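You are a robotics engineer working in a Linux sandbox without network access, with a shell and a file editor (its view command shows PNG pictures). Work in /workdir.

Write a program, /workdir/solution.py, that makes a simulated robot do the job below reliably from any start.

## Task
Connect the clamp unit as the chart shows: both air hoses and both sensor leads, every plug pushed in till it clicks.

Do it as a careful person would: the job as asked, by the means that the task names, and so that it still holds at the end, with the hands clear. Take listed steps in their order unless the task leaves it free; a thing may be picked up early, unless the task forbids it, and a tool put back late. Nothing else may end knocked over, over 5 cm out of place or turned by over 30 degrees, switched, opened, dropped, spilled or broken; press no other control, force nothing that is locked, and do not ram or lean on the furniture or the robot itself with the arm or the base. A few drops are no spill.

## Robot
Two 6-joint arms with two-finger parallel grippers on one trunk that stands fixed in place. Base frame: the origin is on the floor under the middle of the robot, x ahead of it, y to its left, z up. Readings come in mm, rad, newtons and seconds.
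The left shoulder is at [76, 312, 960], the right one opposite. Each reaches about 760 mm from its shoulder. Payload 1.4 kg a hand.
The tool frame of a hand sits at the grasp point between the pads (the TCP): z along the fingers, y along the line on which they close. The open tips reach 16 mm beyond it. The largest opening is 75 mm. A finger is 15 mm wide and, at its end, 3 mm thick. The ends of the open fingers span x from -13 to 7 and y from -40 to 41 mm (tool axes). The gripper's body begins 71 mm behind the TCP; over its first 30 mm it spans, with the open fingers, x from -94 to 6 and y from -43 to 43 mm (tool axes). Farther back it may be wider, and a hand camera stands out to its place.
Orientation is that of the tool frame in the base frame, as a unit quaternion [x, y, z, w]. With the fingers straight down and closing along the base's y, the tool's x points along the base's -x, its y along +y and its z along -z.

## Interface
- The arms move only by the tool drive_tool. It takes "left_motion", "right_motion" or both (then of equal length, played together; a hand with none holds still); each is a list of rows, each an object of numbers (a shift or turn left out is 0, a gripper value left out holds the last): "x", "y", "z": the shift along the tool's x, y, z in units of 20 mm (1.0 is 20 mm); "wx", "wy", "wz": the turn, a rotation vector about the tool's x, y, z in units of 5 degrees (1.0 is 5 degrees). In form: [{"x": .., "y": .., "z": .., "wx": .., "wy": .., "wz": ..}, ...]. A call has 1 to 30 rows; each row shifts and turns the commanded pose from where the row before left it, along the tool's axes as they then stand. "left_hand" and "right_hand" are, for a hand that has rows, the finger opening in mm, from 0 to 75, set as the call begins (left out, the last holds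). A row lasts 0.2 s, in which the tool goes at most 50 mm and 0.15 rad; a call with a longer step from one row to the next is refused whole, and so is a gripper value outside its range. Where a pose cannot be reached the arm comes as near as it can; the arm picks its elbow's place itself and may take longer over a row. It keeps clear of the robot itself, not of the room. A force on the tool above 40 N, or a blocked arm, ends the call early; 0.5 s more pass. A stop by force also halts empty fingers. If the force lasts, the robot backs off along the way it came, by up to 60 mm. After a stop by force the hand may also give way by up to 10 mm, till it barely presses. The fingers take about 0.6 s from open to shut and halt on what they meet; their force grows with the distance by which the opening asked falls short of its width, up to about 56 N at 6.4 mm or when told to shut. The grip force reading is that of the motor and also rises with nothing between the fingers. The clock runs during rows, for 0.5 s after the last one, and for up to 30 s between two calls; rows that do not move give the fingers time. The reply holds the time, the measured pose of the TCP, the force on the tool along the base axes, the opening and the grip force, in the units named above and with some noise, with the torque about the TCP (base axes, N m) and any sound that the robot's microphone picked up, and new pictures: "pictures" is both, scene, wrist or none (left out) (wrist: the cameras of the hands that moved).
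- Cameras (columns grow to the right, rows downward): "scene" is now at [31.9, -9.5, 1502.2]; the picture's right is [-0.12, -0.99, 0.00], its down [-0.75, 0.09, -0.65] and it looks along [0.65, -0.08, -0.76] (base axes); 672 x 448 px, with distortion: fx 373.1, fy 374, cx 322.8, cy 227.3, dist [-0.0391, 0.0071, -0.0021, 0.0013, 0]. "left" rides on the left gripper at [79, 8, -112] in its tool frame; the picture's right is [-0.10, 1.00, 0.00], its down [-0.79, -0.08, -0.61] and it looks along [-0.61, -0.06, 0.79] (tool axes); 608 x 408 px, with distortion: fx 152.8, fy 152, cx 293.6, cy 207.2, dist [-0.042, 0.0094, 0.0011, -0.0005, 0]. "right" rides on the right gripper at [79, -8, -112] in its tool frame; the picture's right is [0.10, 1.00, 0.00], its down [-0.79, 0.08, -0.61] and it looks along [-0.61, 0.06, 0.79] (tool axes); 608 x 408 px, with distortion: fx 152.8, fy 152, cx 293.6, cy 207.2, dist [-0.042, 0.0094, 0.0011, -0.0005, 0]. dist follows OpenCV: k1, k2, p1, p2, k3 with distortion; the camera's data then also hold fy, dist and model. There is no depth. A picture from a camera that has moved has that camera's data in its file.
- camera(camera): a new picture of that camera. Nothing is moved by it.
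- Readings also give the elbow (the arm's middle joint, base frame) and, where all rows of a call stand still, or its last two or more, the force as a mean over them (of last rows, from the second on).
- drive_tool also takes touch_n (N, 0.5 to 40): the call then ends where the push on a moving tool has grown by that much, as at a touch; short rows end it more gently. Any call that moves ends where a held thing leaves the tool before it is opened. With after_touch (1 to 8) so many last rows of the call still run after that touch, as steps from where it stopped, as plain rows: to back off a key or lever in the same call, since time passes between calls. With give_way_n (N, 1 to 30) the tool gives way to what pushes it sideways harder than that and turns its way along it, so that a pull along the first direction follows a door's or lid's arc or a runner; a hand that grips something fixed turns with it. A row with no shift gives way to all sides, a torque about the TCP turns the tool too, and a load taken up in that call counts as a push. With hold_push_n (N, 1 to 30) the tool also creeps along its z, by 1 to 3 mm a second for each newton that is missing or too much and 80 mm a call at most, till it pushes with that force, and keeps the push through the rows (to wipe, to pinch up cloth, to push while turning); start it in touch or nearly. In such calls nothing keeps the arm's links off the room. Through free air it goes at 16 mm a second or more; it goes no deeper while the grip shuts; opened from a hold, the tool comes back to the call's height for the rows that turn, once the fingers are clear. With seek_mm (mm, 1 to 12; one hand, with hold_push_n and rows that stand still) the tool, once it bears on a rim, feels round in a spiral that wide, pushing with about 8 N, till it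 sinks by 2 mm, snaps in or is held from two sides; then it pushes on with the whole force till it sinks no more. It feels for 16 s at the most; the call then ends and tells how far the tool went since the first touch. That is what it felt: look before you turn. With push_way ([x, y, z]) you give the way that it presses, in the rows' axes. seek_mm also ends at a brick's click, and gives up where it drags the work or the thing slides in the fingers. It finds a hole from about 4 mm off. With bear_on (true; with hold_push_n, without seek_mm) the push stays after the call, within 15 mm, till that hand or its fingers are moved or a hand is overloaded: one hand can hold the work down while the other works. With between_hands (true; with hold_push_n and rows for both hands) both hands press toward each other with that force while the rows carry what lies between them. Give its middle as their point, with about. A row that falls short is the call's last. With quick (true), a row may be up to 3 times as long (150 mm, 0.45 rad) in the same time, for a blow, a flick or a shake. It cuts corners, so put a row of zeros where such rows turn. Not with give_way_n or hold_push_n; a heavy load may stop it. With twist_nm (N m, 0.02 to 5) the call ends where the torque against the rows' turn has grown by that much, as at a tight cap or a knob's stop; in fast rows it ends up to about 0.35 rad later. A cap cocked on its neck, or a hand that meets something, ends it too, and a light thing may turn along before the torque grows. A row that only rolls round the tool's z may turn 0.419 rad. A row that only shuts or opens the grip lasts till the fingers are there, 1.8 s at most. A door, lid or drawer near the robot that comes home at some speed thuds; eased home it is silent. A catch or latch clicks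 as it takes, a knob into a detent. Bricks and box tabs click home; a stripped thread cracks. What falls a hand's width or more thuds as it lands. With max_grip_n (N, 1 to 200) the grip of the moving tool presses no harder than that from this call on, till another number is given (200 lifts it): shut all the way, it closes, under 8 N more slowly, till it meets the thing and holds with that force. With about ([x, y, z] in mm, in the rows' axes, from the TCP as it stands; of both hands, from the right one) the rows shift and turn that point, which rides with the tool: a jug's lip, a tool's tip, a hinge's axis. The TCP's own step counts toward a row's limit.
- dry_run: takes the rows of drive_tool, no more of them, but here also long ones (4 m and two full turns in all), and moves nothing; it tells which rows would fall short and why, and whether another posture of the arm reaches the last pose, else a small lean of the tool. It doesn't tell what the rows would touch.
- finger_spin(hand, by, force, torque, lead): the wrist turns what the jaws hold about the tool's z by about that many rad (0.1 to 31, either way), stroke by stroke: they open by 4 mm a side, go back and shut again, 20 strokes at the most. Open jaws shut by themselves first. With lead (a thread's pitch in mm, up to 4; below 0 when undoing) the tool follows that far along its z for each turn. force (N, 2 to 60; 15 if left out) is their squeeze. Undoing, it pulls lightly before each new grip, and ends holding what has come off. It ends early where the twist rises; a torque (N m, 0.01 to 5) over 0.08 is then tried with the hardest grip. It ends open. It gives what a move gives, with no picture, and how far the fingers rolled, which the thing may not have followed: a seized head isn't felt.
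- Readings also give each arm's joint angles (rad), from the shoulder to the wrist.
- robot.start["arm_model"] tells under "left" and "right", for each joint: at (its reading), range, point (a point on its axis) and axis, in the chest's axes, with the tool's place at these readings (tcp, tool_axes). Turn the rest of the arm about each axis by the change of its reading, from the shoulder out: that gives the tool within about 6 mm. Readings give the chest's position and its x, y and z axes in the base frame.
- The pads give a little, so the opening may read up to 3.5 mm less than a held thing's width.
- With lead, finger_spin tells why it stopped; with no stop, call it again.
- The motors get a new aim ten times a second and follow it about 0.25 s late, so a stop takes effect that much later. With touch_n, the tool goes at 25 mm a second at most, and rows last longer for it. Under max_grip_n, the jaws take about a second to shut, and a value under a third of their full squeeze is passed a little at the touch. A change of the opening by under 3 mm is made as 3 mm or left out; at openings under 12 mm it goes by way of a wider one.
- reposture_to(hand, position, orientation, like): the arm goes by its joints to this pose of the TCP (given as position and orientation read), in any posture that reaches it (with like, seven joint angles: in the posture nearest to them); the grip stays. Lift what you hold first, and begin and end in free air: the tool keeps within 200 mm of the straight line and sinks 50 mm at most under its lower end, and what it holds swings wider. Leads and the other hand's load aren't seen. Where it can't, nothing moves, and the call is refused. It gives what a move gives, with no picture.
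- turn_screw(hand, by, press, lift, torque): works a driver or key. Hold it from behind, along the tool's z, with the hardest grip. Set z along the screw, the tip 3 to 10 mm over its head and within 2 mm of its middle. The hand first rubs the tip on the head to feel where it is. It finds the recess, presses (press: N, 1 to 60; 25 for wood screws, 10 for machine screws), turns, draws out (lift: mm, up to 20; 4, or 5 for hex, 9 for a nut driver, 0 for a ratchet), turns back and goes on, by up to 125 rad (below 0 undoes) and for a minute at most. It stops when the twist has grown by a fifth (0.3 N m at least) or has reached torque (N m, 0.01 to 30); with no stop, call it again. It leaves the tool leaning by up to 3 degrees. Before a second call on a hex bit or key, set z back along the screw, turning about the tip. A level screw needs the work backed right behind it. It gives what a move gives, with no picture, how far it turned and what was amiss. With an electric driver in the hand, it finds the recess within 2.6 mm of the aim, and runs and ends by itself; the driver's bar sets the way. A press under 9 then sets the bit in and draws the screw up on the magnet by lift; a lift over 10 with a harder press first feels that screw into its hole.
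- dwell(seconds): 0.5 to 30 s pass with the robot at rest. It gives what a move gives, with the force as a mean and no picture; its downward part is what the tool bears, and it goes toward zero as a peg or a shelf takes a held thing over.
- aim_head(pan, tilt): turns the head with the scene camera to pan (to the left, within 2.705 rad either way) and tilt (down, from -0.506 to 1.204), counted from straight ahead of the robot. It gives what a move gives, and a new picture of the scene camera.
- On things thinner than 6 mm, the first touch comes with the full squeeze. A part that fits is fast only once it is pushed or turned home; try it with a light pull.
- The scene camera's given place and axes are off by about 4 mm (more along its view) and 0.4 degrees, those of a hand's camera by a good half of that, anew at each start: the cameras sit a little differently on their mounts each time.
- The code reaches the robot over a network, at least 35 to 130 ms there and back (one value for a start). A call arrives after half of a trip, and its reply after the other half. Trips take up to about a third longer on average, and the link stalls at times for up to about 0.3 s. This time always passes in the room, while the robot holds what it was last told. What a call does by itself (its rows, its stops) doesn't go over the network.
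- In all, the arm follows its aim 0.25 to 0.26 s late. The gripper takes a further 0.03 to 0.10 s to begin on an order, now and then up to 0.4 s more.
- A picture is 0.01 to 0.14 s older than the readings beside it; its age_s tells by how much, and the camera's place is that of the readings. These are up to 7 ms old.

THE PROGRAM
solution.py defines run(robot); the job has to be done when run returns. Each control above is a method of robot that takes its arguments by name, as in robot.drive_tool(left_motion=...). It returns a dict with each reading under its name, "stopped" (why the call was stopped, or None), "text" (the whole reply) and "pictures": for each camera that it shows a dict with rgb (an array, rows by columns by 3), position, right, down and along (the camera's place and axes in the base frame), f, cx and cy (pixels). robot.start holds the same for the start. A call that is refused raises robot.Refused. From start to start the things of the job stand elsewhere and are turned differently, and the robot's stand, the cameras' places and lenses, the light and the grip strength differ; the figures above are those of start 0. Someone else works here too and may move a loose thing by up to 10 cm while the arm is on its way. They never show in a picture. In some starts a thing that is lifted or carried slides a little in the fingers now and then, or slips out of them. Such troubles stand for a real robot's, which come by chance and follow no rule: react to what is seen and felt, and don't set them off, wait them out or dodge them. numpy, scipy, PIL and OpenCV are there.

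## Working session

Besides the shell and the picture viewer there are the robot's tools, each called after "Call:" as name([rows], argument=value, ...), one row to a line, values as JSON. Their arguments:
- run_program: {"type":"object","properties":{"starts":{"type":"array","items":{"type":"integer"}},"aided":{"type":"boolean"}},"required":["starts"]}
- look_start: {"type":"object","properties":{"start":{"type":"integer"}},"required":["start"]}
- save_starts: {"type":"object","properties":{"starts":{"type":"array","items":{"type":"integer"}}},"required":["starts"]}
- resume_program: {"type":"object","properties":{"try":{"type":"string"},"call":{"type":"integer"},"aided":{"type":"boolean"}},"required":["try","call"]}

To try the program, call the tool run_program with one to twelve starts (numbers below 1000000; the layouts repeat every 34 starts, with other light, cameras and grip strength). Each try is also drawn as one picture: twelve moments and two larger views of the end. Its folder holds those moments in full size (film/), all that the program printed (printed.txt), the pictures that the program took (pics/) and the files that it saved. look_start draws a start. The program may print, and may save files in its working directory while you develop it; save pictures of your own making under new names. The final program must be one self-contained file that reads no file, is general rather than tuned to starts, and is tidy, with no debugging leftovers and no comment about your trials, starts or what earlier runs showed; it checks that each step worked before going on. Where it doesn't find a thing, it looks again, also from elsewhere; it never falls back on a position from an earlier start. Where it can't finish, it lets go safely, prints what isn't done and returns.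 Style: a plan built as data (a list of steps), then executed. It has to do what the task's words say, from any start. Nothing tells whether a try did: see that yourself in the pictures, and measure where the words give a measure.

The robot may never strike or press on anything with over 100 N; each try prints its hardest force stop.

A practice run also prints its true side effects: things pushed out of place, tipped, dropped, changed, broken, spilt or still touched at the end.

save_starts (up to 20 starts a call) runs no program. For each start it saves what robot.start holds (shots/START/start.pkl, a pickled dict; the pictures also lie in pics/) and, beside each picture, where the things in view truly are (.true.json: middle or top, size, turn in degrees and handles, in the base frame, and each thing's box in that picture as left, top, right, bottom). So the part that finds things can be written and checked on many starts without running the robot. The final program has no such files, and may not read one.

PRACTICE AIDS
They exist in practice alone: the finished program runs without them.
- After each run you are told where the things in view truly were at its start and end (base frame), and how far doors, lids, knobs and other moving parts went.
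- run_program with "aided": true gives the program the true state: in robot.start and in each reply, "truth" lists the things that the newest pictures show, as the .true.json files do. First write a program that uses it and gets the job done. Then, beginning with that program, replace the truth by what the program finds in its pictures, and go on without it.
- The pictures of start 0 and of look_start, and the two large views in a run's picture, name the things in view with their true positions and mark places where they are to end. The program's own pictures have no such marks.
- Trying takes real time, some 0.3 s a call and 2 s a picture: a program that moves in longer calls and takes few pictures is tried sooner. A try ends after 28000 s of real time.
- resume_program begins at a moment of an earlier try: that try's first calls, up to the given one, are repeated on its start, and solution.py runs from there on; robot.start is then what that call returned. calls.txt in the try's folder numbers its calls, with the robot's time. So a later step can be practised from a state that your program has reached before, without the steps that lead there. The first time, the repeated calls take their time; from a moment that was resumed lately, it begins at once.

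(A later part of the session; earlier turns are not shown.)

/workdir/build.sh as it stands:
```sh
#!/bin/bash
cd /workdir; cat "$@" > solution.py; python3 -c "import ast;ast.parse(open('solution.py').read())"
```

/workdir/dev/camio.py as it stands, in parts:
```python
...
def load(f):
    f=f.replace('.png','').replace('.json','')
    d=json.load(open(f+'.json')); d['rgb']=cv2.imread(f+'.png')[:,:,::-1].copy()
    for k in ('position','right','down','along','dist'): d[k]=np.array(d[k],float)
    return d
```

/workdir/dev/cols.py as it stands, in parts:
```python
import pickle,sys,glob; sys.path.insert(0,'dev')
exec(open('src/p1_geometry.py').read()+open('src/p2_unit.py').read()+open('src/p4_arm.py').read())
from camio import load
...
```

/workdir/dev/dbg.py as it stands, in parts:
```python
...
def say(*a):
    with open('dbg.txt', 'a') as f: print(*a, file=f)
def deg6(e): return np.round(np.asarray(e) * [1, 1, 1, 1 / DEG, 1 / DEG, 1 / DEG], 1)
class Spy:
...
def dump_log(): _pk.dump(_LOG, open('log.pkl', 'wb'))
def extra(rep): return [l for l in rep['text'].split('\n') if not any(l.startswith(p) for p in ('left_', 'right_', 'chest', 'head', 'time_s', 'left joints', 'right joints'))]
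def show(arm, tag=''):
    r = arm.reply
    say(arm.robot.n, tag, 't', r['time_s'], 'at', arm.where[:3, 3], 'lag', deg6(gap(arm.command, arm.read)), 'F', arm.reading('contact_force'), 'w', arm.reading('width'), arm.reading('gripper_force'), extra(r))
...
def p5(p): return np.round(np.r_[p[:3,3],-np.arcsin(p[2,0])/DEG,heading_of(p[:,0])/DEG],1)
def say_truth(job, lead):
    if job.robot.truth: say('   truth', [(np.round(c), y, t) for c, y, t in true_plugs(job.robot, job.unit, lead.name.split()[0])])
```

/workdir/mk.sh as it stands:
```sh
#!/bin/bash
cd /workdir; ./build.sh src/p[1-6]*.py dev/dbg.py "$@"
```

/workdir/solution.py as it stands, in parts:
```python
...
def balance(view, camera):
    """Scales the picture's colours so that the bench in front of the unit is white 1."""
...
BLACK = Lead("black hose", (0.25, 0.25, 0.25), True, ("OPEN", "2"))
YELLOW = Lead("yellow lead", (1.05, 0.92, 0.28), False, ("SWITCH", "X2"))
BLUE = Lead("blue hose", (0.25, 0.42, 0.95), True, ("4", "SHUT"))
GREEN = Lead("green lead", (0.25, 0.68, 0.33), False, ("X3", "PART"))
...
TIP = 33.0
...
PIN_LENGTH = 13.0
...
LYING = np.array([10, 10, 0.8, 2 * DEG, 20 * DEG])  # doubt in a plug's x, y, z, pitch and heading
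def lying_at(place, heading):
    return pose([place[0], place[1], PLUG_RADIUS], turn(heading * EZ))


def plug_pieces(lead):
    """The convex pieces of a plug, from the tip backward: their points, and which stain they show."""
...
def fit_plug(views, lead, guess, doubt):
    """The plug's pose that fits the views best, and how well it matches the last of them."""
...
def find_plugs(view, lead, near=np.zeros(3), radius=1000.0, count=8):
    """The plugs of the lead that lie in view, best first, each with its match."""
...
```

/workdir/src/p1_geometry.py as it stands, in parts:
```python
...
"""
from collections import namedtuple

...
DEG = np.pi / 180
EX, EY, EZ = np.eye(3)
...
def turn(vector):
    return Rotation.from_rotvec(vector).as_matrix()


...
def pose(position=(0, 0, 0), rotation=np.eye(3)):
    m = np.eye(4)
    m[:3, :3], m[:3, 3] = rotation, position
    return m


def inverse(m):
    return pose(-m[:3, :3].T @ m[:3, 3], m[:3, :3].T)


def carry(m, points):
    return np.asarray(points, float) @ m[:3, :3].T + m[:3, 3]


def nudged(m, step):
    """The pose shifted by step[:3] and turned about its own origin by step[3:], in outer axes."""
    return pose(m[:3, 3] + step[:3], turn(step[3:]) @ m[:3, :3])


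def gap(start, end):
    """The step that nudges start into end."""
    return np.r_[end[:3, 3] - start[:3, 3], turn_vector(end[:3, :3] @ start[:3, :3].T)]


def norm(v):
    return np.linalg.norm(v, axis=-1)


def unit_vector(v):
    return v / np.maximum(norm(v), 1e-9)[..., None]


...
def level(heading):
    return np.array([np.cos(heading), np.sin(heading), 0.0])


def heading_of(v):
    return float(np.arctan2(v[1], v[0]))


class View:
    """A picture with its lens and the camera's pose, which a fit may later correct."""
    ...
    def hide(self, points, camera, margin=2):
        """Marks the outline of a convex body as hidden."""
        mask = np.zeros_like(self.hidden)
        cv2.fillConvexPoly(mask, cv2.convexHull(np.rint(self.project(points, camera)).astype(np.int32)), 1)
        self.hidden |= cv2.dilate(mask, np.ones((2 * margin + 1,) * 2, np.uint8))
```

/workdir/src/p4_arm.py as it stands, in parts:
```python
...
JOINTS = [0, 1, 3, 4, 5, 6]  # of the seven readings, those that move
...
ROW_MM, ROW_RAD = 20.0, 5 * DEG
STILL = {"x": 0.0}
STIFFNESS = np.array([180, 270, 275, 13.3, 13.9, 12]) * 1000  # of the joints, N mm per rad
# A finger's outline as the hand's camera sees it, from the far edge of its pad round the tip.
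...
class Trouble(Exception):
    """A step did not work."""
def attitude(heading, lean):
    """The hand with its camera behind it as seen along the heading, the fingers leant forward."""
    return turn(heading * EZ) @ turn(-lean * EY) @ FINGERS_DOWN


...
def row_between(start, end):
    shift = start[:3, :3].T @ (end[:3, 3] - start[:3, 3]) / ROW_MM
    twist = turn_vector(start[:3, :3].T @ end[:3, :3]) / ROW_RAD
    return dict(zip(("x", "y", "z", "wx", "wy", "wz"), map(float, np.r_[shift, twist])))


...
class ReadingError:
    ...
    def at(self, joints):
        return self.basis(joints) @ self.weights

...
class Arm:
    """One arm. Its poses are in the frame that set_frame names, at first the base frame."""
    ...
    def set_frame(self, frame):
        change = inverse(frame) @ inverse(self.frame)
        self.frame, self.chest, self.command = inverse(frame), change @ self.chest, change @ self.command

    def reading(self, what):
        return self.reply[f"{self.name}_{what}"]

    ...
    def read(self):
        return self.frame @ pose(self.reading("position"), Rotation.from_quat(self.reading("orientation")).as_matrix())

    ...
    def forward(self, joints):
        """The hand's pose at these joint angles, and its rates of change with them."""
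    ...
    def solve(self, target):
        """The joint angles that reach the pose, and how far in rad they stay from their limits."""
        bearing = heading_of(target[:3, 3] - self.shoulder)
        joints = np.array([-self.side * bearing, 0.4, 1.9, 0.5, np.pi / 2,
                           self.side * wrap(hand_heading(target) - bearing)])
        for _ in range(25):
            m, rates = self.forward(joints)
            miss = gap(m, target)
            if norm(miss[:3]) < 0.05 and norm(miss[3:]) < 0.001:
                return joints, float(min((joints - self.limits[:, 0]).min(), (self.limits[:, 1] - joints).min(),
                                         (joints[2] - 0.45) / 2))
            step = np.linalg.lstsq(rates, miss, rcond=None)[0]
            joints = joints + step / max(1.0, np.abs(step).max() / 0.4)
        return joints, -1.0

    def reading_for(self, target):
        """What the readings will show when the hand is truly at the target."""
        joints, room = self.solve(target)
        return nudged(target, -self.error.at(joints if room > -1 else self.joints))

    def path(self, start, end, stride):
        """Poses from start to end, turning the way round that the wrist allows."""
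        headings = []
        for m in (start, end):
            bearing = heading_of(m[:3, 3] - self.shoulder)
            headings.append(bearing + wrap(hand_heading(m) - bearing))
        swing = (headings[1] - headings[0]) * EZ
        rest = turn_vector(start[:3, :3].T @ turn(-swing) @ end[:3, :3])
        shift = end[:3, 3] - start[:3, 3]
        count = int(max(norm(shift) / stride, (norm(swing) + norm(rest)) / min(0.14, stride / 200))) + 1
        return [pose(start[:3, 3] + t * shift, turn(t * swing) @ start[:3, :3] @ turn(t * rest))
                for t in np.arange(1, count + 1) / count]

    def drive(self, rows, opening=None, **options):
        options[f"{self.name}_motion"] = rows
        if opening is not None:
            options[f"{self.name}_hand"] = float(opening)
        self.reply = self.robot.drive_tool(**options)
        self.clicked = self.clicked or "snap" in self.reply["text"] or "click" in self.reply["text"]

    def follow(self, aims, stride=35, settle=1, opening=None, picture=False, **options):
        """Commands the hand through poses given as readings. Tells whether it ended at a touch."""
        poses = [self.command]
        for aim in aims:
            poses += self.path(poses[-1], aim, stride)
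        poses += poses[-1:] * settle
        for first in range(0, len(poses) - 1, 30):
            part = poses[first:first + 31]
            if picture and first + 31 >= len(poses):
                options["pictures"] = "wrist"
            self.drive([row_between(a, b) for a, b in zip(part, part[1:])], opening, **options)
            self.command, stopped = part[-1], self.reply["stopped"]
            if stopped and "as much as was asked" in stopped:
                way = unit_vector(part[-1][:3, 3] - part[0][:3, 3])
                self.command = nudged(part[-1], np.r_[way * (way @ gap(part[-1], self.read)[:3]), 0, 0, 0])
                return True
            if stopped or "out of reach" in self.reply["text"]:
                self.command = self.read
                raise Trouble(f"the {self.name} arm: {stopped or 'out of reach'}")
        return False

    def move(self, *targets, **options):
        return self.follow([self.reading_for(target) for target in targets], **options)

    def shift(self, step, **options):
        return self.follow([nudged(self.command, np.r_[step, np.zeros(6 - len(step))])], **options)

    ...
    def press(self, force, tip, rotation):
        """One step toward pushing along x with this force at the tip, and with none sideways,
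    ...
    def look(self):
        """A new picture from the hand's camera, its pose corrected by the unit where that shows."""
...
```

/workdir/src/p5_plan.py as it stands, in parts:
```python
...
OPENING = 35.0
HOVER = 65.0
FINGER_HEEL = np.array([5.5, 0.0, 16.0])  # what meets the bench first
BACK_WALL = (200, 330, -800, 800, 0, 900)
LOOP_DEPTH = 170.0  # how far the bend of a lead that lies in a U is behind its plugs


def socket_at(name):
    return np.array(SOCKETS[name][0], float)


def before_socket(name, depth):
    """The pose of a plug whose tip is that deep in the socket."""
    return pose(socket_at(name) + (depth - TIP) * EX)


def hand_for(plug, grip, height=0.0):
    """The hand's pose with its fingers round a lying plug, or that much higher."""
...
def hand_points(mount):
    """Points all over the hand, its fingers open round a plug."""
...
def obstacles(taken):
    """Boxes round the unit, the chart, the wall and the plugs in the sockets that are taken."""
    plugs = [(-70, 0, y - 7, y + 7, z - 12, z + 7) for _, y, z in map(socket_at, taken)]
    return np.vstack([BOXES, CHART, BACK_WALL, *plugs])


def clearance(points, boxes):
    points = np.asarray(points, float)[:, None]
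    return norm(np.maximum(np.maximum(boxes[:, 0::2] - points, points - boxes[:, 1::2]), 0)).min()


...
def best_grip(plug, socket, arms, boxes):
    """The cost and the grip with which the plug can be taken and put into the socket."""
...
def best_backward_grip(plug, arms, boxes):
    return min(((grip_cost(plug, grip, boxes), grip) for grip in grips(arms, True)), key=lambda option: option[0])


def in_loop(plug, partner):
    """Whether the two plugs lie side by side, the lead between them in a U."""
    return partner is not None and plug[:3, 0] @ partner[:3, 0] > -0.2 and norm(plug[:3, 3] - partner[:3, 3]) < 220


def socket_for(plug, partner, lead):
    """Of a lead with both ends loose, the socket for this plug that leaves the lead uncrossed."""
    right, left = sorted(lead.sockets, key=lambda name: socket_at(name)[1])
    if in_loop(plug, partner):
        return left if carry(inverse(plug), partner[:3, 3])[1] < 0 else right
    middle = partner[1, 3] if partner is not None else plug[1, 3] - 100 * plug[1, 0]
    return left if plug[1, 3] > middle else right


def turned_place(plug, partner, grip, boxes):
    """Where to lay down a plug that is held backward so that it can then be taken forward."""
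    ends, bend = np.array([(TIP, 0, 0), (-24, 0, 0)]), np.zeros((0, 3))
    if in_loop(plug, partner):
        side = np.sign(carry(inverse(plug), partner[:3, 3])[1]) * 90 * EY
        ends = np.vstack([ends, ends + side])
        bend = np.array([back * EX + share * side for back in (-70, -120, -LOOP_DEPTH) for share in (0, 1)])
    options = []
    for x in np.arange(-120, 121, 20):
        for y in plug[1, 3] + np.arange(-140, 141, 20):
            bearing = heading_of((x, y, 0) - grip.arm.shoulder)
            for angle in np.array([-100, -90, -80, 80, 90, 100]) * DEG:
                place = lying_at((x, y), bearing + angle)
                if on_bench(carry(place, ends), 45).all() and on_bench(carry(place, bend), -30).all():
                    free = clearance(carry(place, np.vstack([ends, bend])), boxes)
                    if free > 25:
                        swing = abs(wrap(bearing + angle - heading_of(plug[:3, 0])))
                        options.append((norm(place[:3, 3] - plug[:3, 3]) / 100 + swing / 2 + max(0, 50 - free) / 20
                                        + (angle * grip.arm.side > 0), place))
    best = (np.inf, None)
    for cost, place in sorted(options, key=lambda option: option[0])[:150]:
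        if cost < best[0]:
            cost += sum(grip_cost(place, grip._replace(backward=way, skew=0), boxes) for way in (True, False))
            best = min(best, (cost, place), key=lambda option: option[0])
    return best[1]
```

View /workdir/tmp/a.png

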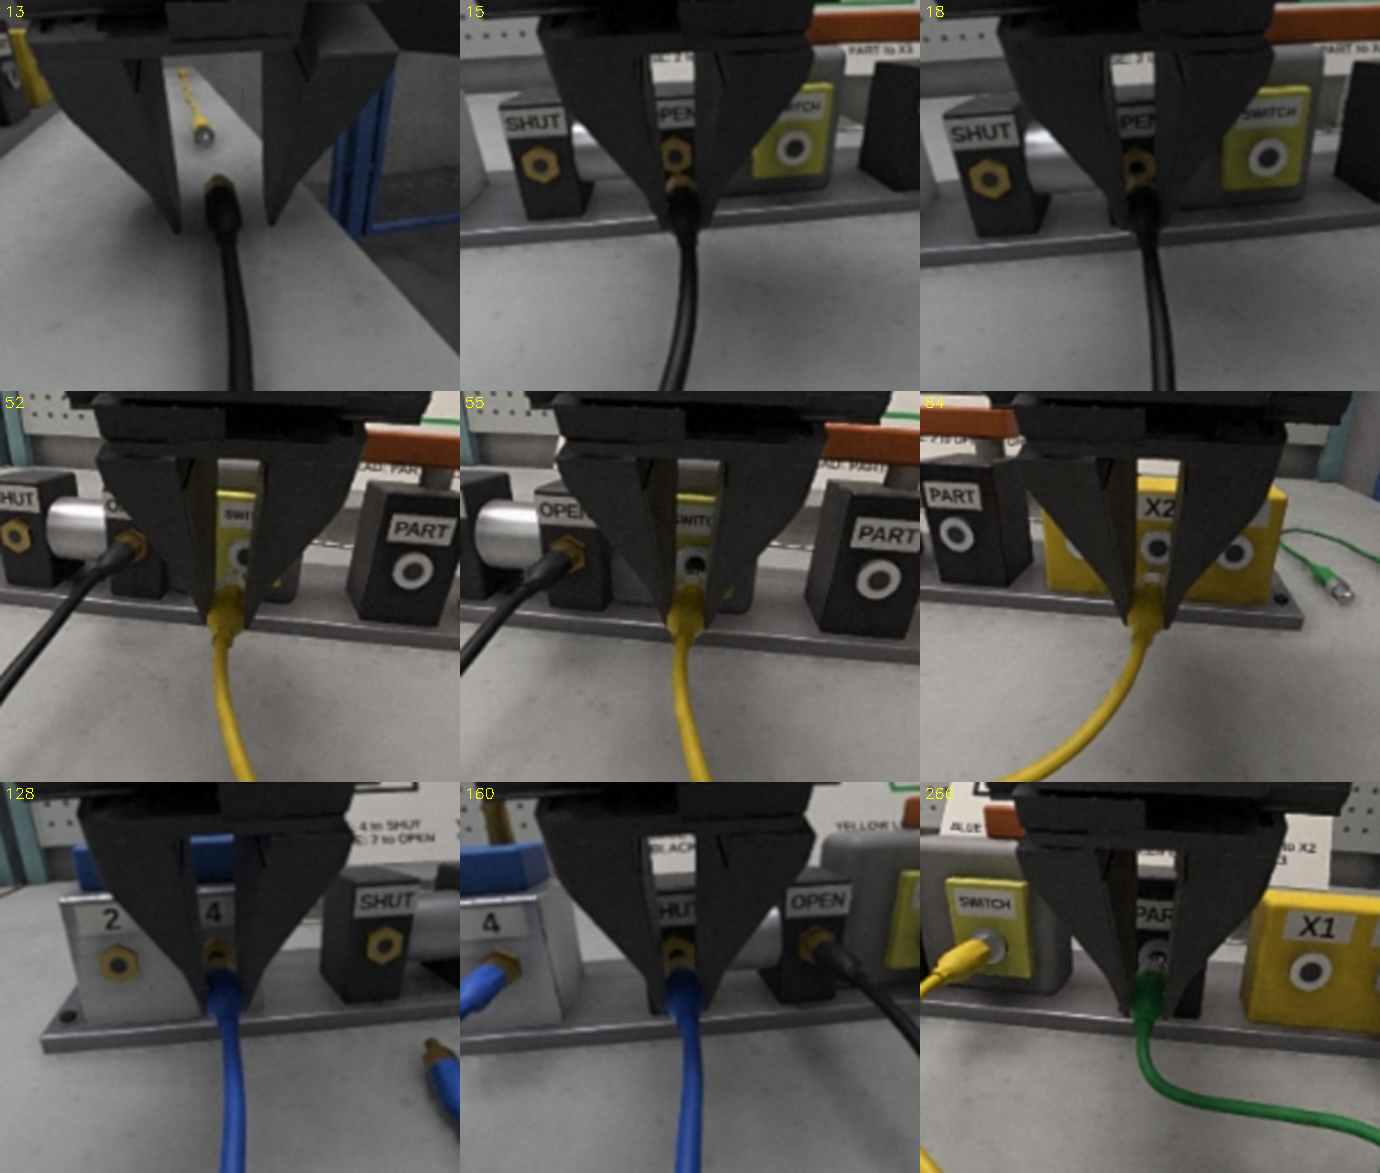

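```bash
cd /workdir; cat > /tmp/q.py <<'E'
import pickle,sys,glob
exec(''.join(open(f).read() for f in sorted(glob.glob('src/p1*'))))
np.set_printoptions(precision=1,suppress=True)
for run,arm in (('016_start5','right'),('016_start7','left')):
    L=pickle.load(open(f'runs/{run}/log.pkl','rb'))
    rd=lambda r: pose(r[arm+'_position'],Rotation.from_quat(r[arm+'_orientation']).as_matrix())
    for i,(n,k,r) in enumerate(L):
        if 'out of reach' in r['text'] and arm+'_motion' in k:
            m=rd(L[i-1][2])
            for row in k[arm+'_motion']:
                m=m@pose(np.array([row[a] for a in 'xyz'])*20,turn(np.array([row['w'+a] for a in 'xyz'])*5*DEG))
            print(run,i+1,len(k[arm+'_motion']),gap(m,rd(r))*[1,1,1,57,57,57],r['stopped'],[l[50:] for l in r['text'].split('\n') if 'reach' in l])
E
python3 /tmp/q.py
```

```text
016_start5 199 27 [ 110.2 -153.9   93.2   -2.2    0.6   66.5] None ['arm can: row 7 (row 7: joint 4 at its end (1 is at the shoulder); short by 24.0 mm and 0.017 rad)']
016_start7 127 29 [ 95.1 263.  110.2   2.5  -1.3 -64.6] None ['rm can: row 7 (row 7: joint 4 at its end (1 is at the shoulder); short by 13.0 mm and 0.0 rad)']
016_start7 142 28 [ -0.7 265.1 156.6   1.7  -2.5 -65.4] None ['rm can: row 9 (row 9: joint 4 at its end (1 is at the shoulder); short by 5.0 mm and 0.0 rad)']
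016_start7 157 28 [ -1.6 261.9 160.2   1.4  -1.9 -65.6] None ['rm can: row 9 (row 9: joint 4 at its end (1 is at the shoulder); short by 7.0 mm and 0.0 rad)']
016_start7 169 28 [ -7.  255.4 155.5   0.9  -2.1 -67.5] None ['rm can: row 9 (row 9: joint 4 at its end (1 is at the shoulder); short by 9.0 mm and 0.0 rad)']
016_start7 184 27 [-14.6 254.6 154.4   1.1  -2.2 -68.8] None ['rm can: row 9 (row 9: joint 4 at its end (1 is at the shoulder); short by 9.0 mm and 0.0 rad)']
```

```bash
cd /workdir; cp -r src tmp/src_v016; python3 - <<'E'
import re
def sub(f,a,b,n=1):
    s=open(f).read(); assert s.count(a)>=1,(f,a); open(f,'w').write(s.replace(a,b,n))
sub('src/p1_geometry.py','from collections import namedtuple','import re\nfrom collections import namedtuple')
sub('src/p4_arm.py','''        self.reply = self.robot.drive_tool(**options)
''','''        try:
            self.reply = self.robot.drive_tool(**options)
        except self.robot.Refused as refusal:
            raise Trouble(f"the {self.name} arm: {refusal}") from refusal
''')
s=open('src/p4_arm.py').read()
a=s.index("        for first in range(0, len(poses) - 1, 30):"); b=s.index("    def move(self")
s=s[:a]+'''        while len(poses) > 1:
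            part = poses[:31]
            if picture and len(poses) <= 31:
                options["pictures"] = "wrist"
            self.drive([row_between(a, b) for a, b in zip(part, part[1:])], opening, **options)
            stopped = self.reply["stopped"]
            if stopped and "as much as was asked" in stopped:
                way = unit_vector(part[-1][:3, 3] - part[0][:3, 3])
                self.command = nudged(part[-1], np.r_[way * (way @ gap(part[-1], self.read)[:3]), 0, 0, 0])
                return True
            short = re.search(r"out of reach.*?row (\\d+).*?short by ([\\d.]+) mm", self.reply["text"])
            if stopped or (short and float(short[2]) > 2):
                self.command = self.read
                raise Trouble(f"the {self.name} arm: {stopped or 'out of reach'}")
            poses = poses[max(1, int(short[1])) if short else len(part) - 1:]
            self.command = poses[0]
        return False

'''+s[b:]
open('src/p4_arm.py','w').write(s)

s=open('src/p5_plan.py').read()
a=s.index("def socket_for("); b=s.index("def turned_place(")
s=s[:a]+'''def socket_cost(lead, plug, partner, socket, taken):
    """Of a lead with both ends loose, how bad it is to begin by putting this plug into that socket."""
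    y = socket_at(socket)[1]
    other = next(socket_at(name)[1] for name in lead.sockets if name != socket)
    if not in_loop(plug, partner):
        middle = partner[1, 3] if partner is not None else plug[1, 3] - 100 * plug[1, 0]
        return 4 * (abs(y) > abs(other)) if (other - y) * (middle - plug[1, 3]) > 0 else 30
    side = np.sign(carry(inverse(plug), partner[:3, 3])[1])
    room = min((abs(y + side * LOOP_WIDTH - socket_at(name)[1]) for name in taken), default=np.inf)
    return max(0, 65 - room) / 4 + (side * (other - y) < 0) * (10 if lead.air else 2)


def held_at(x, y, z, heading):
    return pose((x, y, z), turn(heading * EZ))


def route(plug, partner, socket, taken, first):
    """The poses through which a plug goes from the bench to its socket, and those back to the bench."""
    (x, y, _), heading = plug[:3, 3], heading_of(plug[:3, 0])
    front = before_socket(socket, -20)
    x1, y1, z1 = front[:3, 3]

    def passes(y0, margin=30):
        return any(min(y0, y1) - margin < socket_at(name)[1] < max(y0, y1) + margin for name in taken)

    if in_loop(plug, partner) and first:
        side = np.sign(carry(inverse(plug), partner[:3, 3])[1])
        high = 220 if passes(y) else 80
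        there = [held_at(x, y, 70, heading), held_at(min(x, -30), y, min(high, 120), 0),
                 held_at(x1, y, high, 0), held_at(x1, y1, high, 0)]
        return there + [front], [held_at(-80, y1, z1, 0), held_at(-80, y1, 20, 0)]
    if first and abs(np.sin(heading)) > 0.7 and x < -15:
        # The lead is drawn along the unit past the socket and bent on the way back,
        # so that its far end stays where it is and is not swung over the bench's edge.
        side = np.sign(heading)
        z = 85 if passes(y1 + side * DRAW) or passes(y) else z1
        bend = [held_at(-43, y1 + side * DRAW * (1 - max(0, (angle - 20) / 70) ** 1.5), z, side * (90 - angle) * DEG)
                for angle in range(0, 91, 15)]
        return [held_at(x, y, z, heading), *bend], [*bend[::-1], held_at(-60, bend[0][1, 3], 20, side * np.pi / 2)]
    z = 150 if x > -15 and abs(y) < 340 else 95
    there = [held_at(x, y, z, heading), held_at(x1, y1, z, 0)]
    if x > -15 and abs(y) >= 340:
        there.insert(1, held_at(-40, y, z, heading))
    return there + [front], [front, *there[::-1], held_at(x, y, 20, heading)]


'''+s[b:]
s=s.replace("behind its plugs\n","behind its plugs\nLOOP_WIDTH = 90.0\nDRAW = 80.0  # how much shorter a straight lead gets from side to side as one end is bent to its socket\n")
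s=s.replace("* 90 * EY","* LOOP_WIDTH * EY").replace("        side = np.sign(carry(inverse(plug), partner[:3, 3])[1])\n        high","        high")
open('src/p5_plan.py','w').write(s)
E
cat > src/p6_job.py <<'E'


# ---------------------------------------------------------------- the job

GOOD_MATCH = 0.87
FLEX = 0.2  # mm that the hand gives for each newton, unseen by the readings
AIM_OFFSETS = [(0, 0), (0, 2), (0, -2), (0, 4)]
SEARCH_PLACES = [(-90, y, 0) for y in (0, 150, 300, 450, -150, -300, -450)] + [(60, 450, 0), (60, -450, 0)]


def in_fingers(plug):
    """The pose, in the hand's frame, that a plug takes as the pads shut on it."""
    along = unit_vector(plug[:3, 0] * [1, 0, 1])
    up = np.cross(along, EY) * np.sign(along[0]) * -1
    return pose(plug[:3, 3] * [1, 0, 1], np.c_[along, np.cross(up, along), up])


class Job:
    def __init__(self, robot):
        self.robot = robot
        self.arms = [Arm(robot, name) for name in ("left", "right")]
        self.unit = self.head = None
        self.seated = {}  # the lead in each socket that is done

    # -------- looking

    def park(self, arm):
        rest = arm.frame @ pose((230, arm.side * 470, 1000), attitude(0, 0))
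        if norm(gap(arm.command, rest)[:3]) > 30:
            above = nudged(arm.command, np.r_[0, 0, max(0, arm.frame[2, 3] + 900 - arm.command[2, 3]), 0, 0, 0])
            arm.follow([above, rest], stride=45)
            lag = gap(arm.command, arm.read)
            if norm(lag[:3]) > 6 or norm(lag[3:]) > 1.5 * DEG:
                say("resync", deg6(lag))  # DEV
                arm.command = arm.read

    def head_view(self):
        for arm in self.arms:
            self.park(arm)
        view = View(self.robot.camera(camera="scene")["pictures"]["scene"])
        balance(view, self.head)
        view.pose = self.head
        return view

    def find_unit(self):
        for arm in self.arms:
            self.park(arm)
        for pan, tilt in ((0, 1.0), (0.15, 0.95), (-0.15, 0.95), (0, 0.8)):
            view = View(self.robot.aim_head(pan=pan, tilt=tilt)["pictures"]["scene"])
            self.unit = find_unit(view)
            if self.unit is not None:
                self.head = view.pose
                for arm in self.arms:
                    arm.set_frame(self.unit)
                say("unit", self.unit[:3, 3], heading_of(self.unit[:3, 0]) / DEG)  # DEV
                return
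        raise Trouble("the clamp unit is not in view")

    def learn_arms(self):
        """Looks at the unit with each hand, to learn how far the hands are from their readings."""
        for arm in self.arms:
            for y, heading in ((150, 0), (230, -50)):
                arm.move(pose((-90, arm.side * y, 130), attitude(arm.side * heading * DEG, 28 * DEG)),
                         opening=OPENING, picture=True)
                view = arm.look()
                show(arm, "learn %.2f %s" % (view.share, deg6(arm.error.at(arm.joints))))  # DEV
            self.park(arm)

    def sightings(self, view, lead, **where):
        """What may be loose plugs of the lead in the view, best first, each with its match."""
        for name in self.seated:
            view.hide(carry(before_socket(name, PIN_LENGTH), np.vstack([p for p, _ in plug_pieces(lead)])), view.pose, 1)
        found = find_plugs(view, lead, **where)
        say("   found", lead.name, [(p5(p), round(float(m), 2)) for p, m in found if m > 0.7][:3])  # DEV
        return found

    def inspect(self, lead, place):
        """The lead's plugs that a hand's camera sees round a place on the bench."""
        arm = self.arms[int(place[1] < 0)]
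        for other in self.arms:
            if other is not arm:
                self.park(other)
        spot = np.array([min(place[0], -40 if abs(place[1]) < 400 else 60) - 30, place[1], 140])
        arm.move(pose(spot, attitude(heading_of(spot - arm.shoulder) / 2, 15 * DEG)), opening=75, picture=True)
        view = arm.look()
        show(arm, "inspect %.2f" % view.share)  # DEV
        return [plug for plug, match in self.sightings(view, lead, near=np.array(place), radius=120) if match > GOOD_MATCH]

    def loose_plugs(self, lead, count):
        """Finds that many loose plugs of the lead: with the head and, failing that, with the hands."""
        found = self.sightings(self.head_view(), lead)
        say_truth(self, lead)  # DEV
        plugs = [plug for plug, match in found if match > GOOD_MATCH + 0.04][:count]
        doubtful = [plug[:3, 3] for plug, match in found[len(plugs):] if match > 0.65][:3]
        for place in doubtful + ([] if plugs else SEARCH_PLACES):
            if len(plugs) >= count:
                break
            for plug in self.inspect(lead, place):
                if all(norm(plug[:3, 3] - other[:3, 3]) > 20 for other in plugs):
                    plugs.append(plug)
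        return plugs[:count]

    # -------- taking a plug

    def hover(self, lead, plug, grip):
        """Looks at the plug from just above. Gives it as seen from there, and the hand's pose."""
        arm = grip.arm
        for other in self.arms:
            if other is not arm:
                self.park(other)
        above = hand_for(plug, grip, HOVER)
        high = [pose((*m[:2, 3], max(m[2, 3], 160)), m[:3, :3]) for m in (arm.where, above)]
        arm.move(*high, above, opening=OPENING, picture=True)
        view = arm.look()
        show(arm, "hover %.2f" % view.share)  # DEV
        for seen, match in self.sightings(view, lead, near=plug[:3, 3], radius=45, count=4):
            if match > GOOD_MATCH and norm(seen[:3, 3] - plug[:3, 3]) < 30 and seen[:3, 0] @ plug[:3, 0] > 0.9:
                return seen, view.hand
        raise Trouble(f"the plug of the {lead.name} is not where it was")

    def touch_down(self, arm):
        """Lowers the hand till the bench bears it. The joints' friction can feel like a touch."""
        for _ in range(4):
            height = arm.read[2, 3]
            if not arm.shift((0, 0, -35), touch_n=3.5, stride=5, settle=0):
                raise Trouble("the fingers did not meet the bench")
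            say("     down", round(arm.read[2, 3] - height, 1), arm.force)  # DEV
            if arm.force[2] > 3 or height - arm.read[2, 3] < 0.8:
                return

    def take(self, lead, plug, grip):
        """Grips the plug. Gives its pose in the hand's frame."""
        arm = grip.arm
        plug, hand = self.hover(lead, plug, grip)
        arm.shift(gap(hand, hand_for(plug, grip, 14)), stride=25)
        for _ in range(3):
            self.touch_down(arm)
            view = arm.look()
            sunk = -carry(view.hand, FINGER_HEEL)[2]
            show(arm, "touch %.2f sunk %.1f" % (view.share, sunk))  # DEV
            view.pose, hand = (nudged(m, np.r_[0, 0, sunk, 0, 0, 0]) for m in (view.pose, view.hand))
            plug, match = fit_plug([view], lead, lying_at(plug[:2, 3], heading_of(plug[:3, 0])), LYING * [1, 1, 0.3, 0.3, 1])
            miss = gap(hand, hand_for(plug, grip))
            say("   between", p5(plug), round(match, 2), "miss", deg6(miss))  # DEV
            if match < 0.75:
                raise Trouble(f"the plug of the {lead.name} is not between the fingers")
            if abs(miss[:3] @ plug[:3, 0]) < 4 and abs(miss[:3] @ plug[:3, 1]) < 4:
                break
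            arm.shift((0, 0, 9), settle=0)
            arm.shift(miss * [1.2, 1.2, 0, 0, 0, 1], stride=10)
        else:
            raise Trouble("the fingers did not get round the plug")
        arm.grip(0, picture=True)  # DEV
        show(arm, "shut")  # DEV
        self.check_held(arm)
        return in_fingers(inverse(hand) @ plug)

    def check_held(self, arm):
        if not 10.5 < arm.reading("width") < 15.5:
            raise Trouble("the plug is not in the fingers")

    def bring(self, arm, held, *places, **options):
        """Moves the held plug through these poses."""
        arm.move(*[place @ inverse(held) for place in places], **options)
        self.check_held(arm)

    def let_go(self, arm):
        arm.grip(OPENING)
        arm.shift((0, 0, 70), settle=0)

    def lay_down(self, arm, held, *places):
        self.bring(arm, held, *places, stride=20)
        self.touch_down(arm)
        self.let_go(arm)

    def turn_round(self, lead, plug, partner, grip):
        """Lays a plug that points at the robot down sideways, where it can be taken from behind."""
        arm = grip.arm
        place = turned_place(plug, partner, grip, obstacles(self.seated))
        if place is None:
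            raise Trouble(f"no room to turn the {lead.name} round")
        say("turn round to", p5(place))  # DEV
        held = self.take(lead, plug, grip)
        start = arm.where @ held
        self.lay_down(arm, held, *[nudged(m, np.r_[0, 0, z, 0, 0, 0]) for m, z in ((start, 110), (place, 110), (place, 14))])

    # -------- plugging in

    def push_in(self, arm, held, socket, offset):
        """One go at the socket from just before it. Tells whether the plug clicked."""
        tip = carry(held, TIP * EX)
        self.bring(arm, held, nudged(before_socket(socket, -12), np.r_[0, offset, 0, 0, 0]), stride=10)
        for depth in (-9, -6):
            goal = nudged(before_socket(socket, depth), np.r_[0, offset, 0, 0, 0]) @ inverse(held)
            arm.shift(gap(arm.where, goal), stride=5, settle=2, picture=depth == -6)
        view = arm.look()
        show(arm, "front %.2f tip %s" % (view.share, carry(view.hand, tip) - socket_at(socket)))  # DEV
        say_held(self, view, held)  # DEV
        if not view.anchored:
            raise Trouble(f"the hand's camera does not make out socket {socket}")
        error = gap(arm.read, view.hand)
        rotation = turn(-error[3:]) @ goal[:3, :3]

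        def tip_place():
            return carry(nudged(arm.read, error), tip) - socket_at(socket) + FLEX * min(arm.force[0], 0) * EX

        arm.clicked = False
        for _ in range(10):
            miss = gap(nudged(arm.read, error), goal) * 0.6
            miss[1:3] = 0.6 * (offset - tip_place()[1:]) - np.cross(miss[3:], arm.read[:3, :3] @ tip)[1:]
            miss[0] = 2.0 if tip_place()[0] < -4.5 or norm(offset - tip_place()[1:]) < 1.0 or tip_place()[0] > 0 else 1.0
            arm.shift(miss, stride=4, settle=2)
            say("     feel", tip_place(), arm.force)  # DEV
            if tip_place()[0] > 2 or (arm.force[0] < -4 and tip_place()[0] > -3):
                break
        for force in (6, 8, 10, 12, 15, 18, 21, 23, 25, 27, 29, 31, 33):
            arm.press(force, tip, rotation)
            say("     push", force, tip_place(), arm.force, deg6(gap(nudged(arm.read, error), goal))[3:], extra(arm.reply))  # DEV
            if arm.clicked or (force >= 12 and tip_place()[0] < 3) or tip_place()[0] > 20:
                break
        for force in [f for f in (12, 4, 0) if f < force]:
            arm.press(force, tip, rotation)
        say("     eased", tip_place(), arm.force, arm.clicked)  # DEV
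        return arm.clicked

    def plug_in(self, lead, plug, partner, socket, grip):
        arm = grip.arm
        held = self.take(lead, plug, grip)
        say("   held", held[:3, 3], held[:3, 0])  # DEV
        there, back = route(arm.where @ held, partner, socket, self.seated, lead not in self.seated.values())
        self.bring(arm, held, *there, stride=20, picture=True)
        arm.look()
        for offset in AIM_OFFSETS:
            if self.push_in(arm, held, socket, np.array(offset, float)):
                self.seated[socket] = lead
                self.let_go(arm)
                return
            arm.shift((-12, 0, 0), stride=4)
        self.lay_down(arm, held, *back)
        raise Trouble(f"the plug did not click into socket {socket}")

    def release(self, arm):
        """Puts whatever the hand holds on the bench, and takes the hand away."""
        if arm.reading("width") < 20:
            if arm.reading("width") > 3:
                here = arm.where
                if abs(here[1, 3]) < 360:
                    arm.move(pose((min(here[0, 3], -65), here[1, 3], here[2, 3]), here[:3, :3]), stride=15)
                arm.shift((0, 0, min(0, 35 - here[2, 3])), stride=15)
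                arm.shift((0, 0, -35), touch_n=3, stride=5, settle=0)
            self.let_go(arm)

    def connect_end(self, lead):
        """Takes one loose plug of the lead to its socket; a plug that points the wrong way is turned first."""
        free = [name for name in lead.sockets if name not in self.seated]
        plugs = self.loose_plugs(lead, len(free))
        if not plugs:
            raise Trouble(f"no loose plug of the {lead.name} is in view")
        boxes, options = obstacles(self.seated), []
        for plug, partner in zip(plugs, plugs[::-1] if len(plugs) == 2 else [None]):
            for socket in free:
                cost, grip = best_grip(plug, socket, self.arms, boxes)
                if len(free) == 2:
                    cost += socket_cost(lead, plug, partner, socket, self.seated)
                options.append((cost, plug, partner, socket, grip))
            cost, grip = best_backward_grip(plug, self.arms, boxes)
            inner = partner is None or abs(plug[1, 3]) < abs(partner[1, 3])
            options.append((cost + 12 + 4 * (not inner), plug, partner, None, grip))
        cost, plug, partner, socket, grip = min(options, key=lambda option: option[0])
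        say("plan", lead.name, socket, grip.arm.name, grip.backward, grip.lean / DEG, grip.skew / DEG, np.array([o[0] for o in options]))  # DEV
        if cost == np.inf:
            raise Trouble(f"no hand can take a plug of the {lead.name}")
        if grip.backward:
            self.turn_round(lead, plug, partner, grip)
        else:
            self.plug_in(lead, plug, partner, socket, grip)

    def connect(self, lead):
        """Gets both ends of the lead into their sockets, trying again where something goes wrong."""
        for _ in range(7):
            if all(name in self.seated for name in lead.sockets):
                return
            try:
                self.connect_end(lead)
            except Trouble as trouble:
                print(f"{lead.name}: {trouble}")
                say("TROUBLE", trouble)  # DEV
                for arm in self.arms:
                    self.release(arm)
                if "in view" in str(trouble) or "no hand" in str(trouble): break  # DEV
        raise Trouble(f"the {lead.name} is not connected")

    def retire(self):
        for arm in self.arms:
            self.park(arm)
        self.head_view()  # DEV


PLAN = [
    (Job.find_unit,),
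    (Job.learn_arms,),
    (Job.connect, BLACK),
    (Job.connect, YELLOW),
    (Job.connect, BLUE),
    (Job.connect, GREEN),
    (Job.retire,),
]


def run(robot):
    robot = Spy(robot)  # DEV
    job = Job(robot)
    for action, *arguments in PLAN:
        try:
            action(job, *arguments)
        except Trouble as trouble:
            print(f"Not done: {trouble}")
        finally:  # DEV
            dump_log()  # DEV
    print("seated", len(job.seated), sorted(job.seated))  # DEV
E
cat >> dev/dbg.py <<'E'
def say_held(job, view, held):
    if job.robot.truth:
        P = view.hand @ held
        c = [(carry(inverse(job.unit), t['centre']), t['yaw'], t['tilt']) for t in job.robot.truth if 'plug' in t['name']]
        if c:
            c = min(c, key=lambda t: norm(t[0] - P[:3, 3])); say('   true held', np.round(c[0] - carry(P, 4.5 * EX)), c[1], c[2])
E
./mk.sh; cat > dev/t_route.py <<'E'
import pickle,sys,glob,time,json; sys.path.insert(0,'dev')
exec(open('solution.py').read())
L=pickle.load(open('tmp/layouts.pk','rb'))
for st,(U,cam,T) in L.items():
    if U is None: continue
    class R: start=pickle.load(open(f'shots/{st}/start.pkl','rb'))
    arms=[Arm(R,n) for n in ('left','right')]
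    for a in arms: a.set_frame(U)
    s=''; taken=[]; t0=time.time()
    def test(lead,P,B):
        opts=[]
        for p,q in zip(P,P[::-1]):
            for so in lead.sockets:
                c,g=best_grip(p,so,arms,B); opts.append((c+socket_cost(lead,p,q,so,taken),p,q,so,g))
            c,g=best_backward_grip(p,arms,B); opts.append((c+12+4*(abs(p[1,3])>abs(q[1,3])),p,q,None,g))
        c,p,q,so,g=min(opts,key=lambda o:o[0])
        if g.backward:
            pl=turned_place(p,q,g,B)
            if pl is None: return ' NOPLACE'
            side=np.sign(carry(inverse(p),q[:3,3])[1])
            return ' B%.0f'%c+(test(lead,[pl,pl@pose((0,side*92,0))],B) if in_loop(p,q) else '')
        held=inverse(hand_for(p,g._replace(skew=0)))@p
        there,back=route(p,q,so,taken,True); ms=[hand_for(p,g)]
        for w in there: ms+=g.arm.path(ms[-1],w@inverse(held),30)
        room=min(g.arm.solve(m)[1] for m in ms); free=min(clearance(carry(m,hand_points(g.arm.mount)),B) for m in ms)
        return ' %s:%s%.0f r%.2f f%.0f'%(so,g.arm.name[0],c,room,free)
    for lead in (BLACK,YELLOW,BLUE,GREEN):
        tr=[(carry(inverse(U),t['centre']),t['yaw']) for t in T if 'plug' in t['name'] and lead.name.split()[0] in t['name']]
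        P=[]
        for (c,y),(c2,_) in zip(tr,tr[::-1]):
            h=(y+90)*DEG; ref=(c-c2) if lead in (BLACK,YELLOW) else -EX
            if level(h)@ref<0: h+=np.pi
            P.append(lying_at(c-4.5*level(h),h))
        s+=' |'+test(lead,P,obstacles(taken)); taken+=lead.sockets
    print(st,s)
E
export OMP_NUM_THREADS=1 OPENBLAS_NUM_THREADS=1; time python3 dev/t_route.py
```

```text
0  | OPEN:l0 r0.41 f12 | SWITCH:r0 r0.09 f20 | B12 4:l0 r0.24 f17 | B12 X3:r4 r0.09 f12
3  | OPEN:l1 r0.56 f12 | SWITCH:r0 r0.34 f20 | B12 4:l0 r0.37 f17 | B12 X3:r2 r0.35 f12
4  | OPEN:l0 r0.47 f12 | SWITCH:r0 r0.43 f20 | B12 4:l0 r0.23 f17 | B12 X3:r2 r0.36 f12
5  | OPEN:l0 r0.36 f12 | SWITCH:r0 r0.54 f20 | B12 4:l0 r0.41 f17 | B12 X3:r2 r0.36 f12
6  | 2:l4 r0.16 f24 | SWITCH:r0 r0.49 f20 | B12 4:l0 r0.18 f17 | B12 X3:r2 r0.36 f12
7  | OPEN:l0 r0.55 f12 | SWITCH:r0 r0.33 f20 | B12 4:l0 r0.32 f17 | B12 X3:r2 r0.35 f12
8  | OPEN:l0 r0.21 f12 | SWITCH:r0 r0.63 f20 | B12 4:l0 r0.35 f17 | B12 X3:r2 r0.36 f12
10  | OPEN:l0 r0.40 f12 | SWITCH:r0 r0.08 f20 | B12 4:l0 r0.21 f17 | B12 X3:r4 r0.09 f12
11  | OPEN:l0 r0.63 f12 | SWITCH:r0 r0.10 f20 | B12 4:l0 r0.23 f17 | B12 X3:r2 r0.36 f12
12  | OPEN:l0 r0.15 f12 | SWITCH:r0 r0.39 f20 | B13 4:l0 r0.37 f17 | B13 X3:r2 r0.35 f12
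13  | OPEN:l1 r0.28 f12 | SWITCH:r0 r0.29 f20 | B12 4:l0 r0.37 f17 | B12 X3:r2 r0.35 f12
14  | OPEN:l0 r0.43 f12 | SWITCH:r0 r0.16 f20 | B12 4:l0 r0.28 f17 | B12 X3:r4 r0.09 f12
15  | OPEN:l0 r0.57 f12 | SWITCH:r0 r0.36 f20 | SHUT:l8 r-1.00 f24 | B12 X3:r2 r0.35 f12
16  | OPEN:l0 r0.15 f12 | SWITCH:r0 r0.61 f20 | B12 4:l1 r0.16 f17 | B12 X3:r2 r0.35 f12
18  | OPEN:l3 r0.63 f8 | SWITCH:r0 r0.35 f20 | B12 4:l0 r0.37 f17 | B12 X3:r2 r0.35 f12
21  | OPEN:l0 r0.36 f12 | SWITCH:r0 r0.56 f20 | B12 4:l0 r0.35 f17 | B15 X3:r2 r0.35 f12
23  | OPEN:l0 r0.24 f12 | SWITCH:r3 r0.61 f6 | B12 4:l0 r0.34 f17 | B12 X3:r2 r0.59 f12
25  | 2:l6 r0.46 f25 | SWITCH:r0 r0.32 f20 | B12 4:l0 r0.39 f17 | B12 X3:r2 r0.60 f12
27  | OPEN:l0 r0.14 f12 | SWITCH:r0 r0.62 f20 | B12 4:l0 r0.35 f17 | X3:r5 r-0.08 f12
28  | OPEN:l0 r0.08 f12 | SWITCH:r0 r0.37 f20 | B12 4:l0 r0.36 f17 | B12 X3:r2 r0.36 f12
29  | OPEN:l0 r0.33 f12 | SWITCH:r0 r0.33 f20 | B14 4:l0 r0.35 f17 | B12 X3:r2 r0.36 f12
30  | OPEN:l0 r0.57 f12 | SWITCH:r0 r0.36 f20 | B12 4:l0 r0.25 f17 | B12 X3:r4 r0.05 f12
33  | OPEN:l0 r0.49 f12 | SWITCH:r1 r-1.00 f20 | B12 4:l0 r0.29 f17 | B12 X3:r2 r0.33 f12
real	3m25.179s
user	3m24.468s
sys	0m0.265s
```

```bash
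cd /workdir; python3 - <<'E'
def sub(f,a,b,n=1):
    s=open(f).read(); assert s.count(a)>=1,(f,a); open(f,'w').write(s.replace(a,b,n))
sub('src/p4_arm.py','''    def reading_for(self''','''    def within_reach(self, poses):
        """The poses of a path, each moved as far as it takes to keep the joints off their ends."""
        low, high = self.limits[:, 0] + 0.04, self.limits[:, 1] - 0.04
        low[2] = ELBOW_BEND
        weights = np.array([1, 1, 1, 150, 150, 150])
        joints, reached = self.joints, []
        for target in poses:
            for _ in range(10):
                m, rates = self.forward(joints)
                rates, miss = rates * weights[:, None], gap(m, target) * weights
                wanted = joints + np.linalg.lstsq(rates, miss, rcond=0.001)[0]
                step, free = np.clip(wanted, low, high) - joints, (wanted > low) & (wanted < high)
                step[free] += np.linalg.lstsq(rates[:, free], miss - rates @ step, rcond=0.001)[0]
                joints = np.clip(joints + step / max(1.0, np.abs(step).max() / 0.2), low, high)
                if np.abs(step).max() < 0.001:
                    break
            m = self.forward(joints)[0]
            reached.append(target if norm(gap(m, target) * weights) < 0.3 else m)
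        return reached

    def reading_for(self''')
sub('src/p4_arm.py','(joints[2] - 0.45) / 2','(joints[2] - ELBOW_BEND) / 2')
sub('src/p4_arm.py','STILL = {"x": 0.0}\n','ELBOW_BEND = 0.45  # the least\n')
sub('src/p4_arm.py','''        poses += poses[-1:] * settle
''','''        if stride > 10:
            wanted, poses = self.within_reach(poses[1:]), poses[:1]
            for aim in wanted:
                poses += self.path(poses[-1], aim, 49)
        poses += poses[-1:] * settle
''')
sub('src/p4_arm.py','''min(0.14, stride / 200))) + 1''','''min(0.1 + stride / 1000, stride / 200))) + 1''')
E
./mk.sh; cat > /tmp/q.py <<'E'
s=open('dev/t_route.py').read()
s=s.replace("if U is None: continue","if st not in (15,27,33): continue").replace("        room=min","        g.arm.reply=dict(g.arm.reply); j=np.zeros(7); j[JOINTS]=g.arm.solve(ms[0])[0]; g.arm.reply[g.arm.name+'_joint angles']=j; t0=time.time(); r=g.arm.within_reach(ms); print(lead.name,len(ms),round(time.time()-t0,2),[tuple(deg6(gap(a,b)).round().astype(int).tolist()) for a,b in zip(ms,r) if a is not b])\n        room=min")
exec(s)
E
export OMP_NUM_THREADS=1 OPENBLAS_NUM_THREADS=1; python3 /tmp/q.py
```

```text
black hose 25 0.05 []
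yellow lead 25 0.05 []
blue hose 46 0.04 [(-1, 2, 0, -1, 0, -2), (-1, 5, 0, -4, 0, -6), (-4, 8, 0, -5, -3, -10), (-1, 4, 0, -3, -1, -5)]
green lead 23 0.04 []
15  | OPEN:l0 r0.57 f12 | SWITCH:r0 r0.36 f20 | SHUT:l8 r-1.00 f24 | B12 X3:r2 r0.35 f12
black hose 24 0.02 []
yellow lead 28 0.04 []
blue hose 35 0.05 []
green lead 33 0.04 [(0, 0, 0, 0, 0, 0), (-2, -3, 0, 2, -1, 5)]
27  | OPEN:l0 r0.14 f12 | SWITCH:r0 r0.62 f20 | B12 4:l0 r0.35 f17 | X3:r5 r-0.08 f12
black hose 24 0.03 []
yellow lead 29 0.04 [(-1, -1, 0, 0, 0, 0)]
blue hose 31 0.04 []
green lead 26 0.05 []
33  | OPEN:l0 r0.49 f12 | SWITCH:r1 r-1.00 f20 | B12 4:l0 r0.29 f17 | B12 X3:r2 r0.33 f12
```

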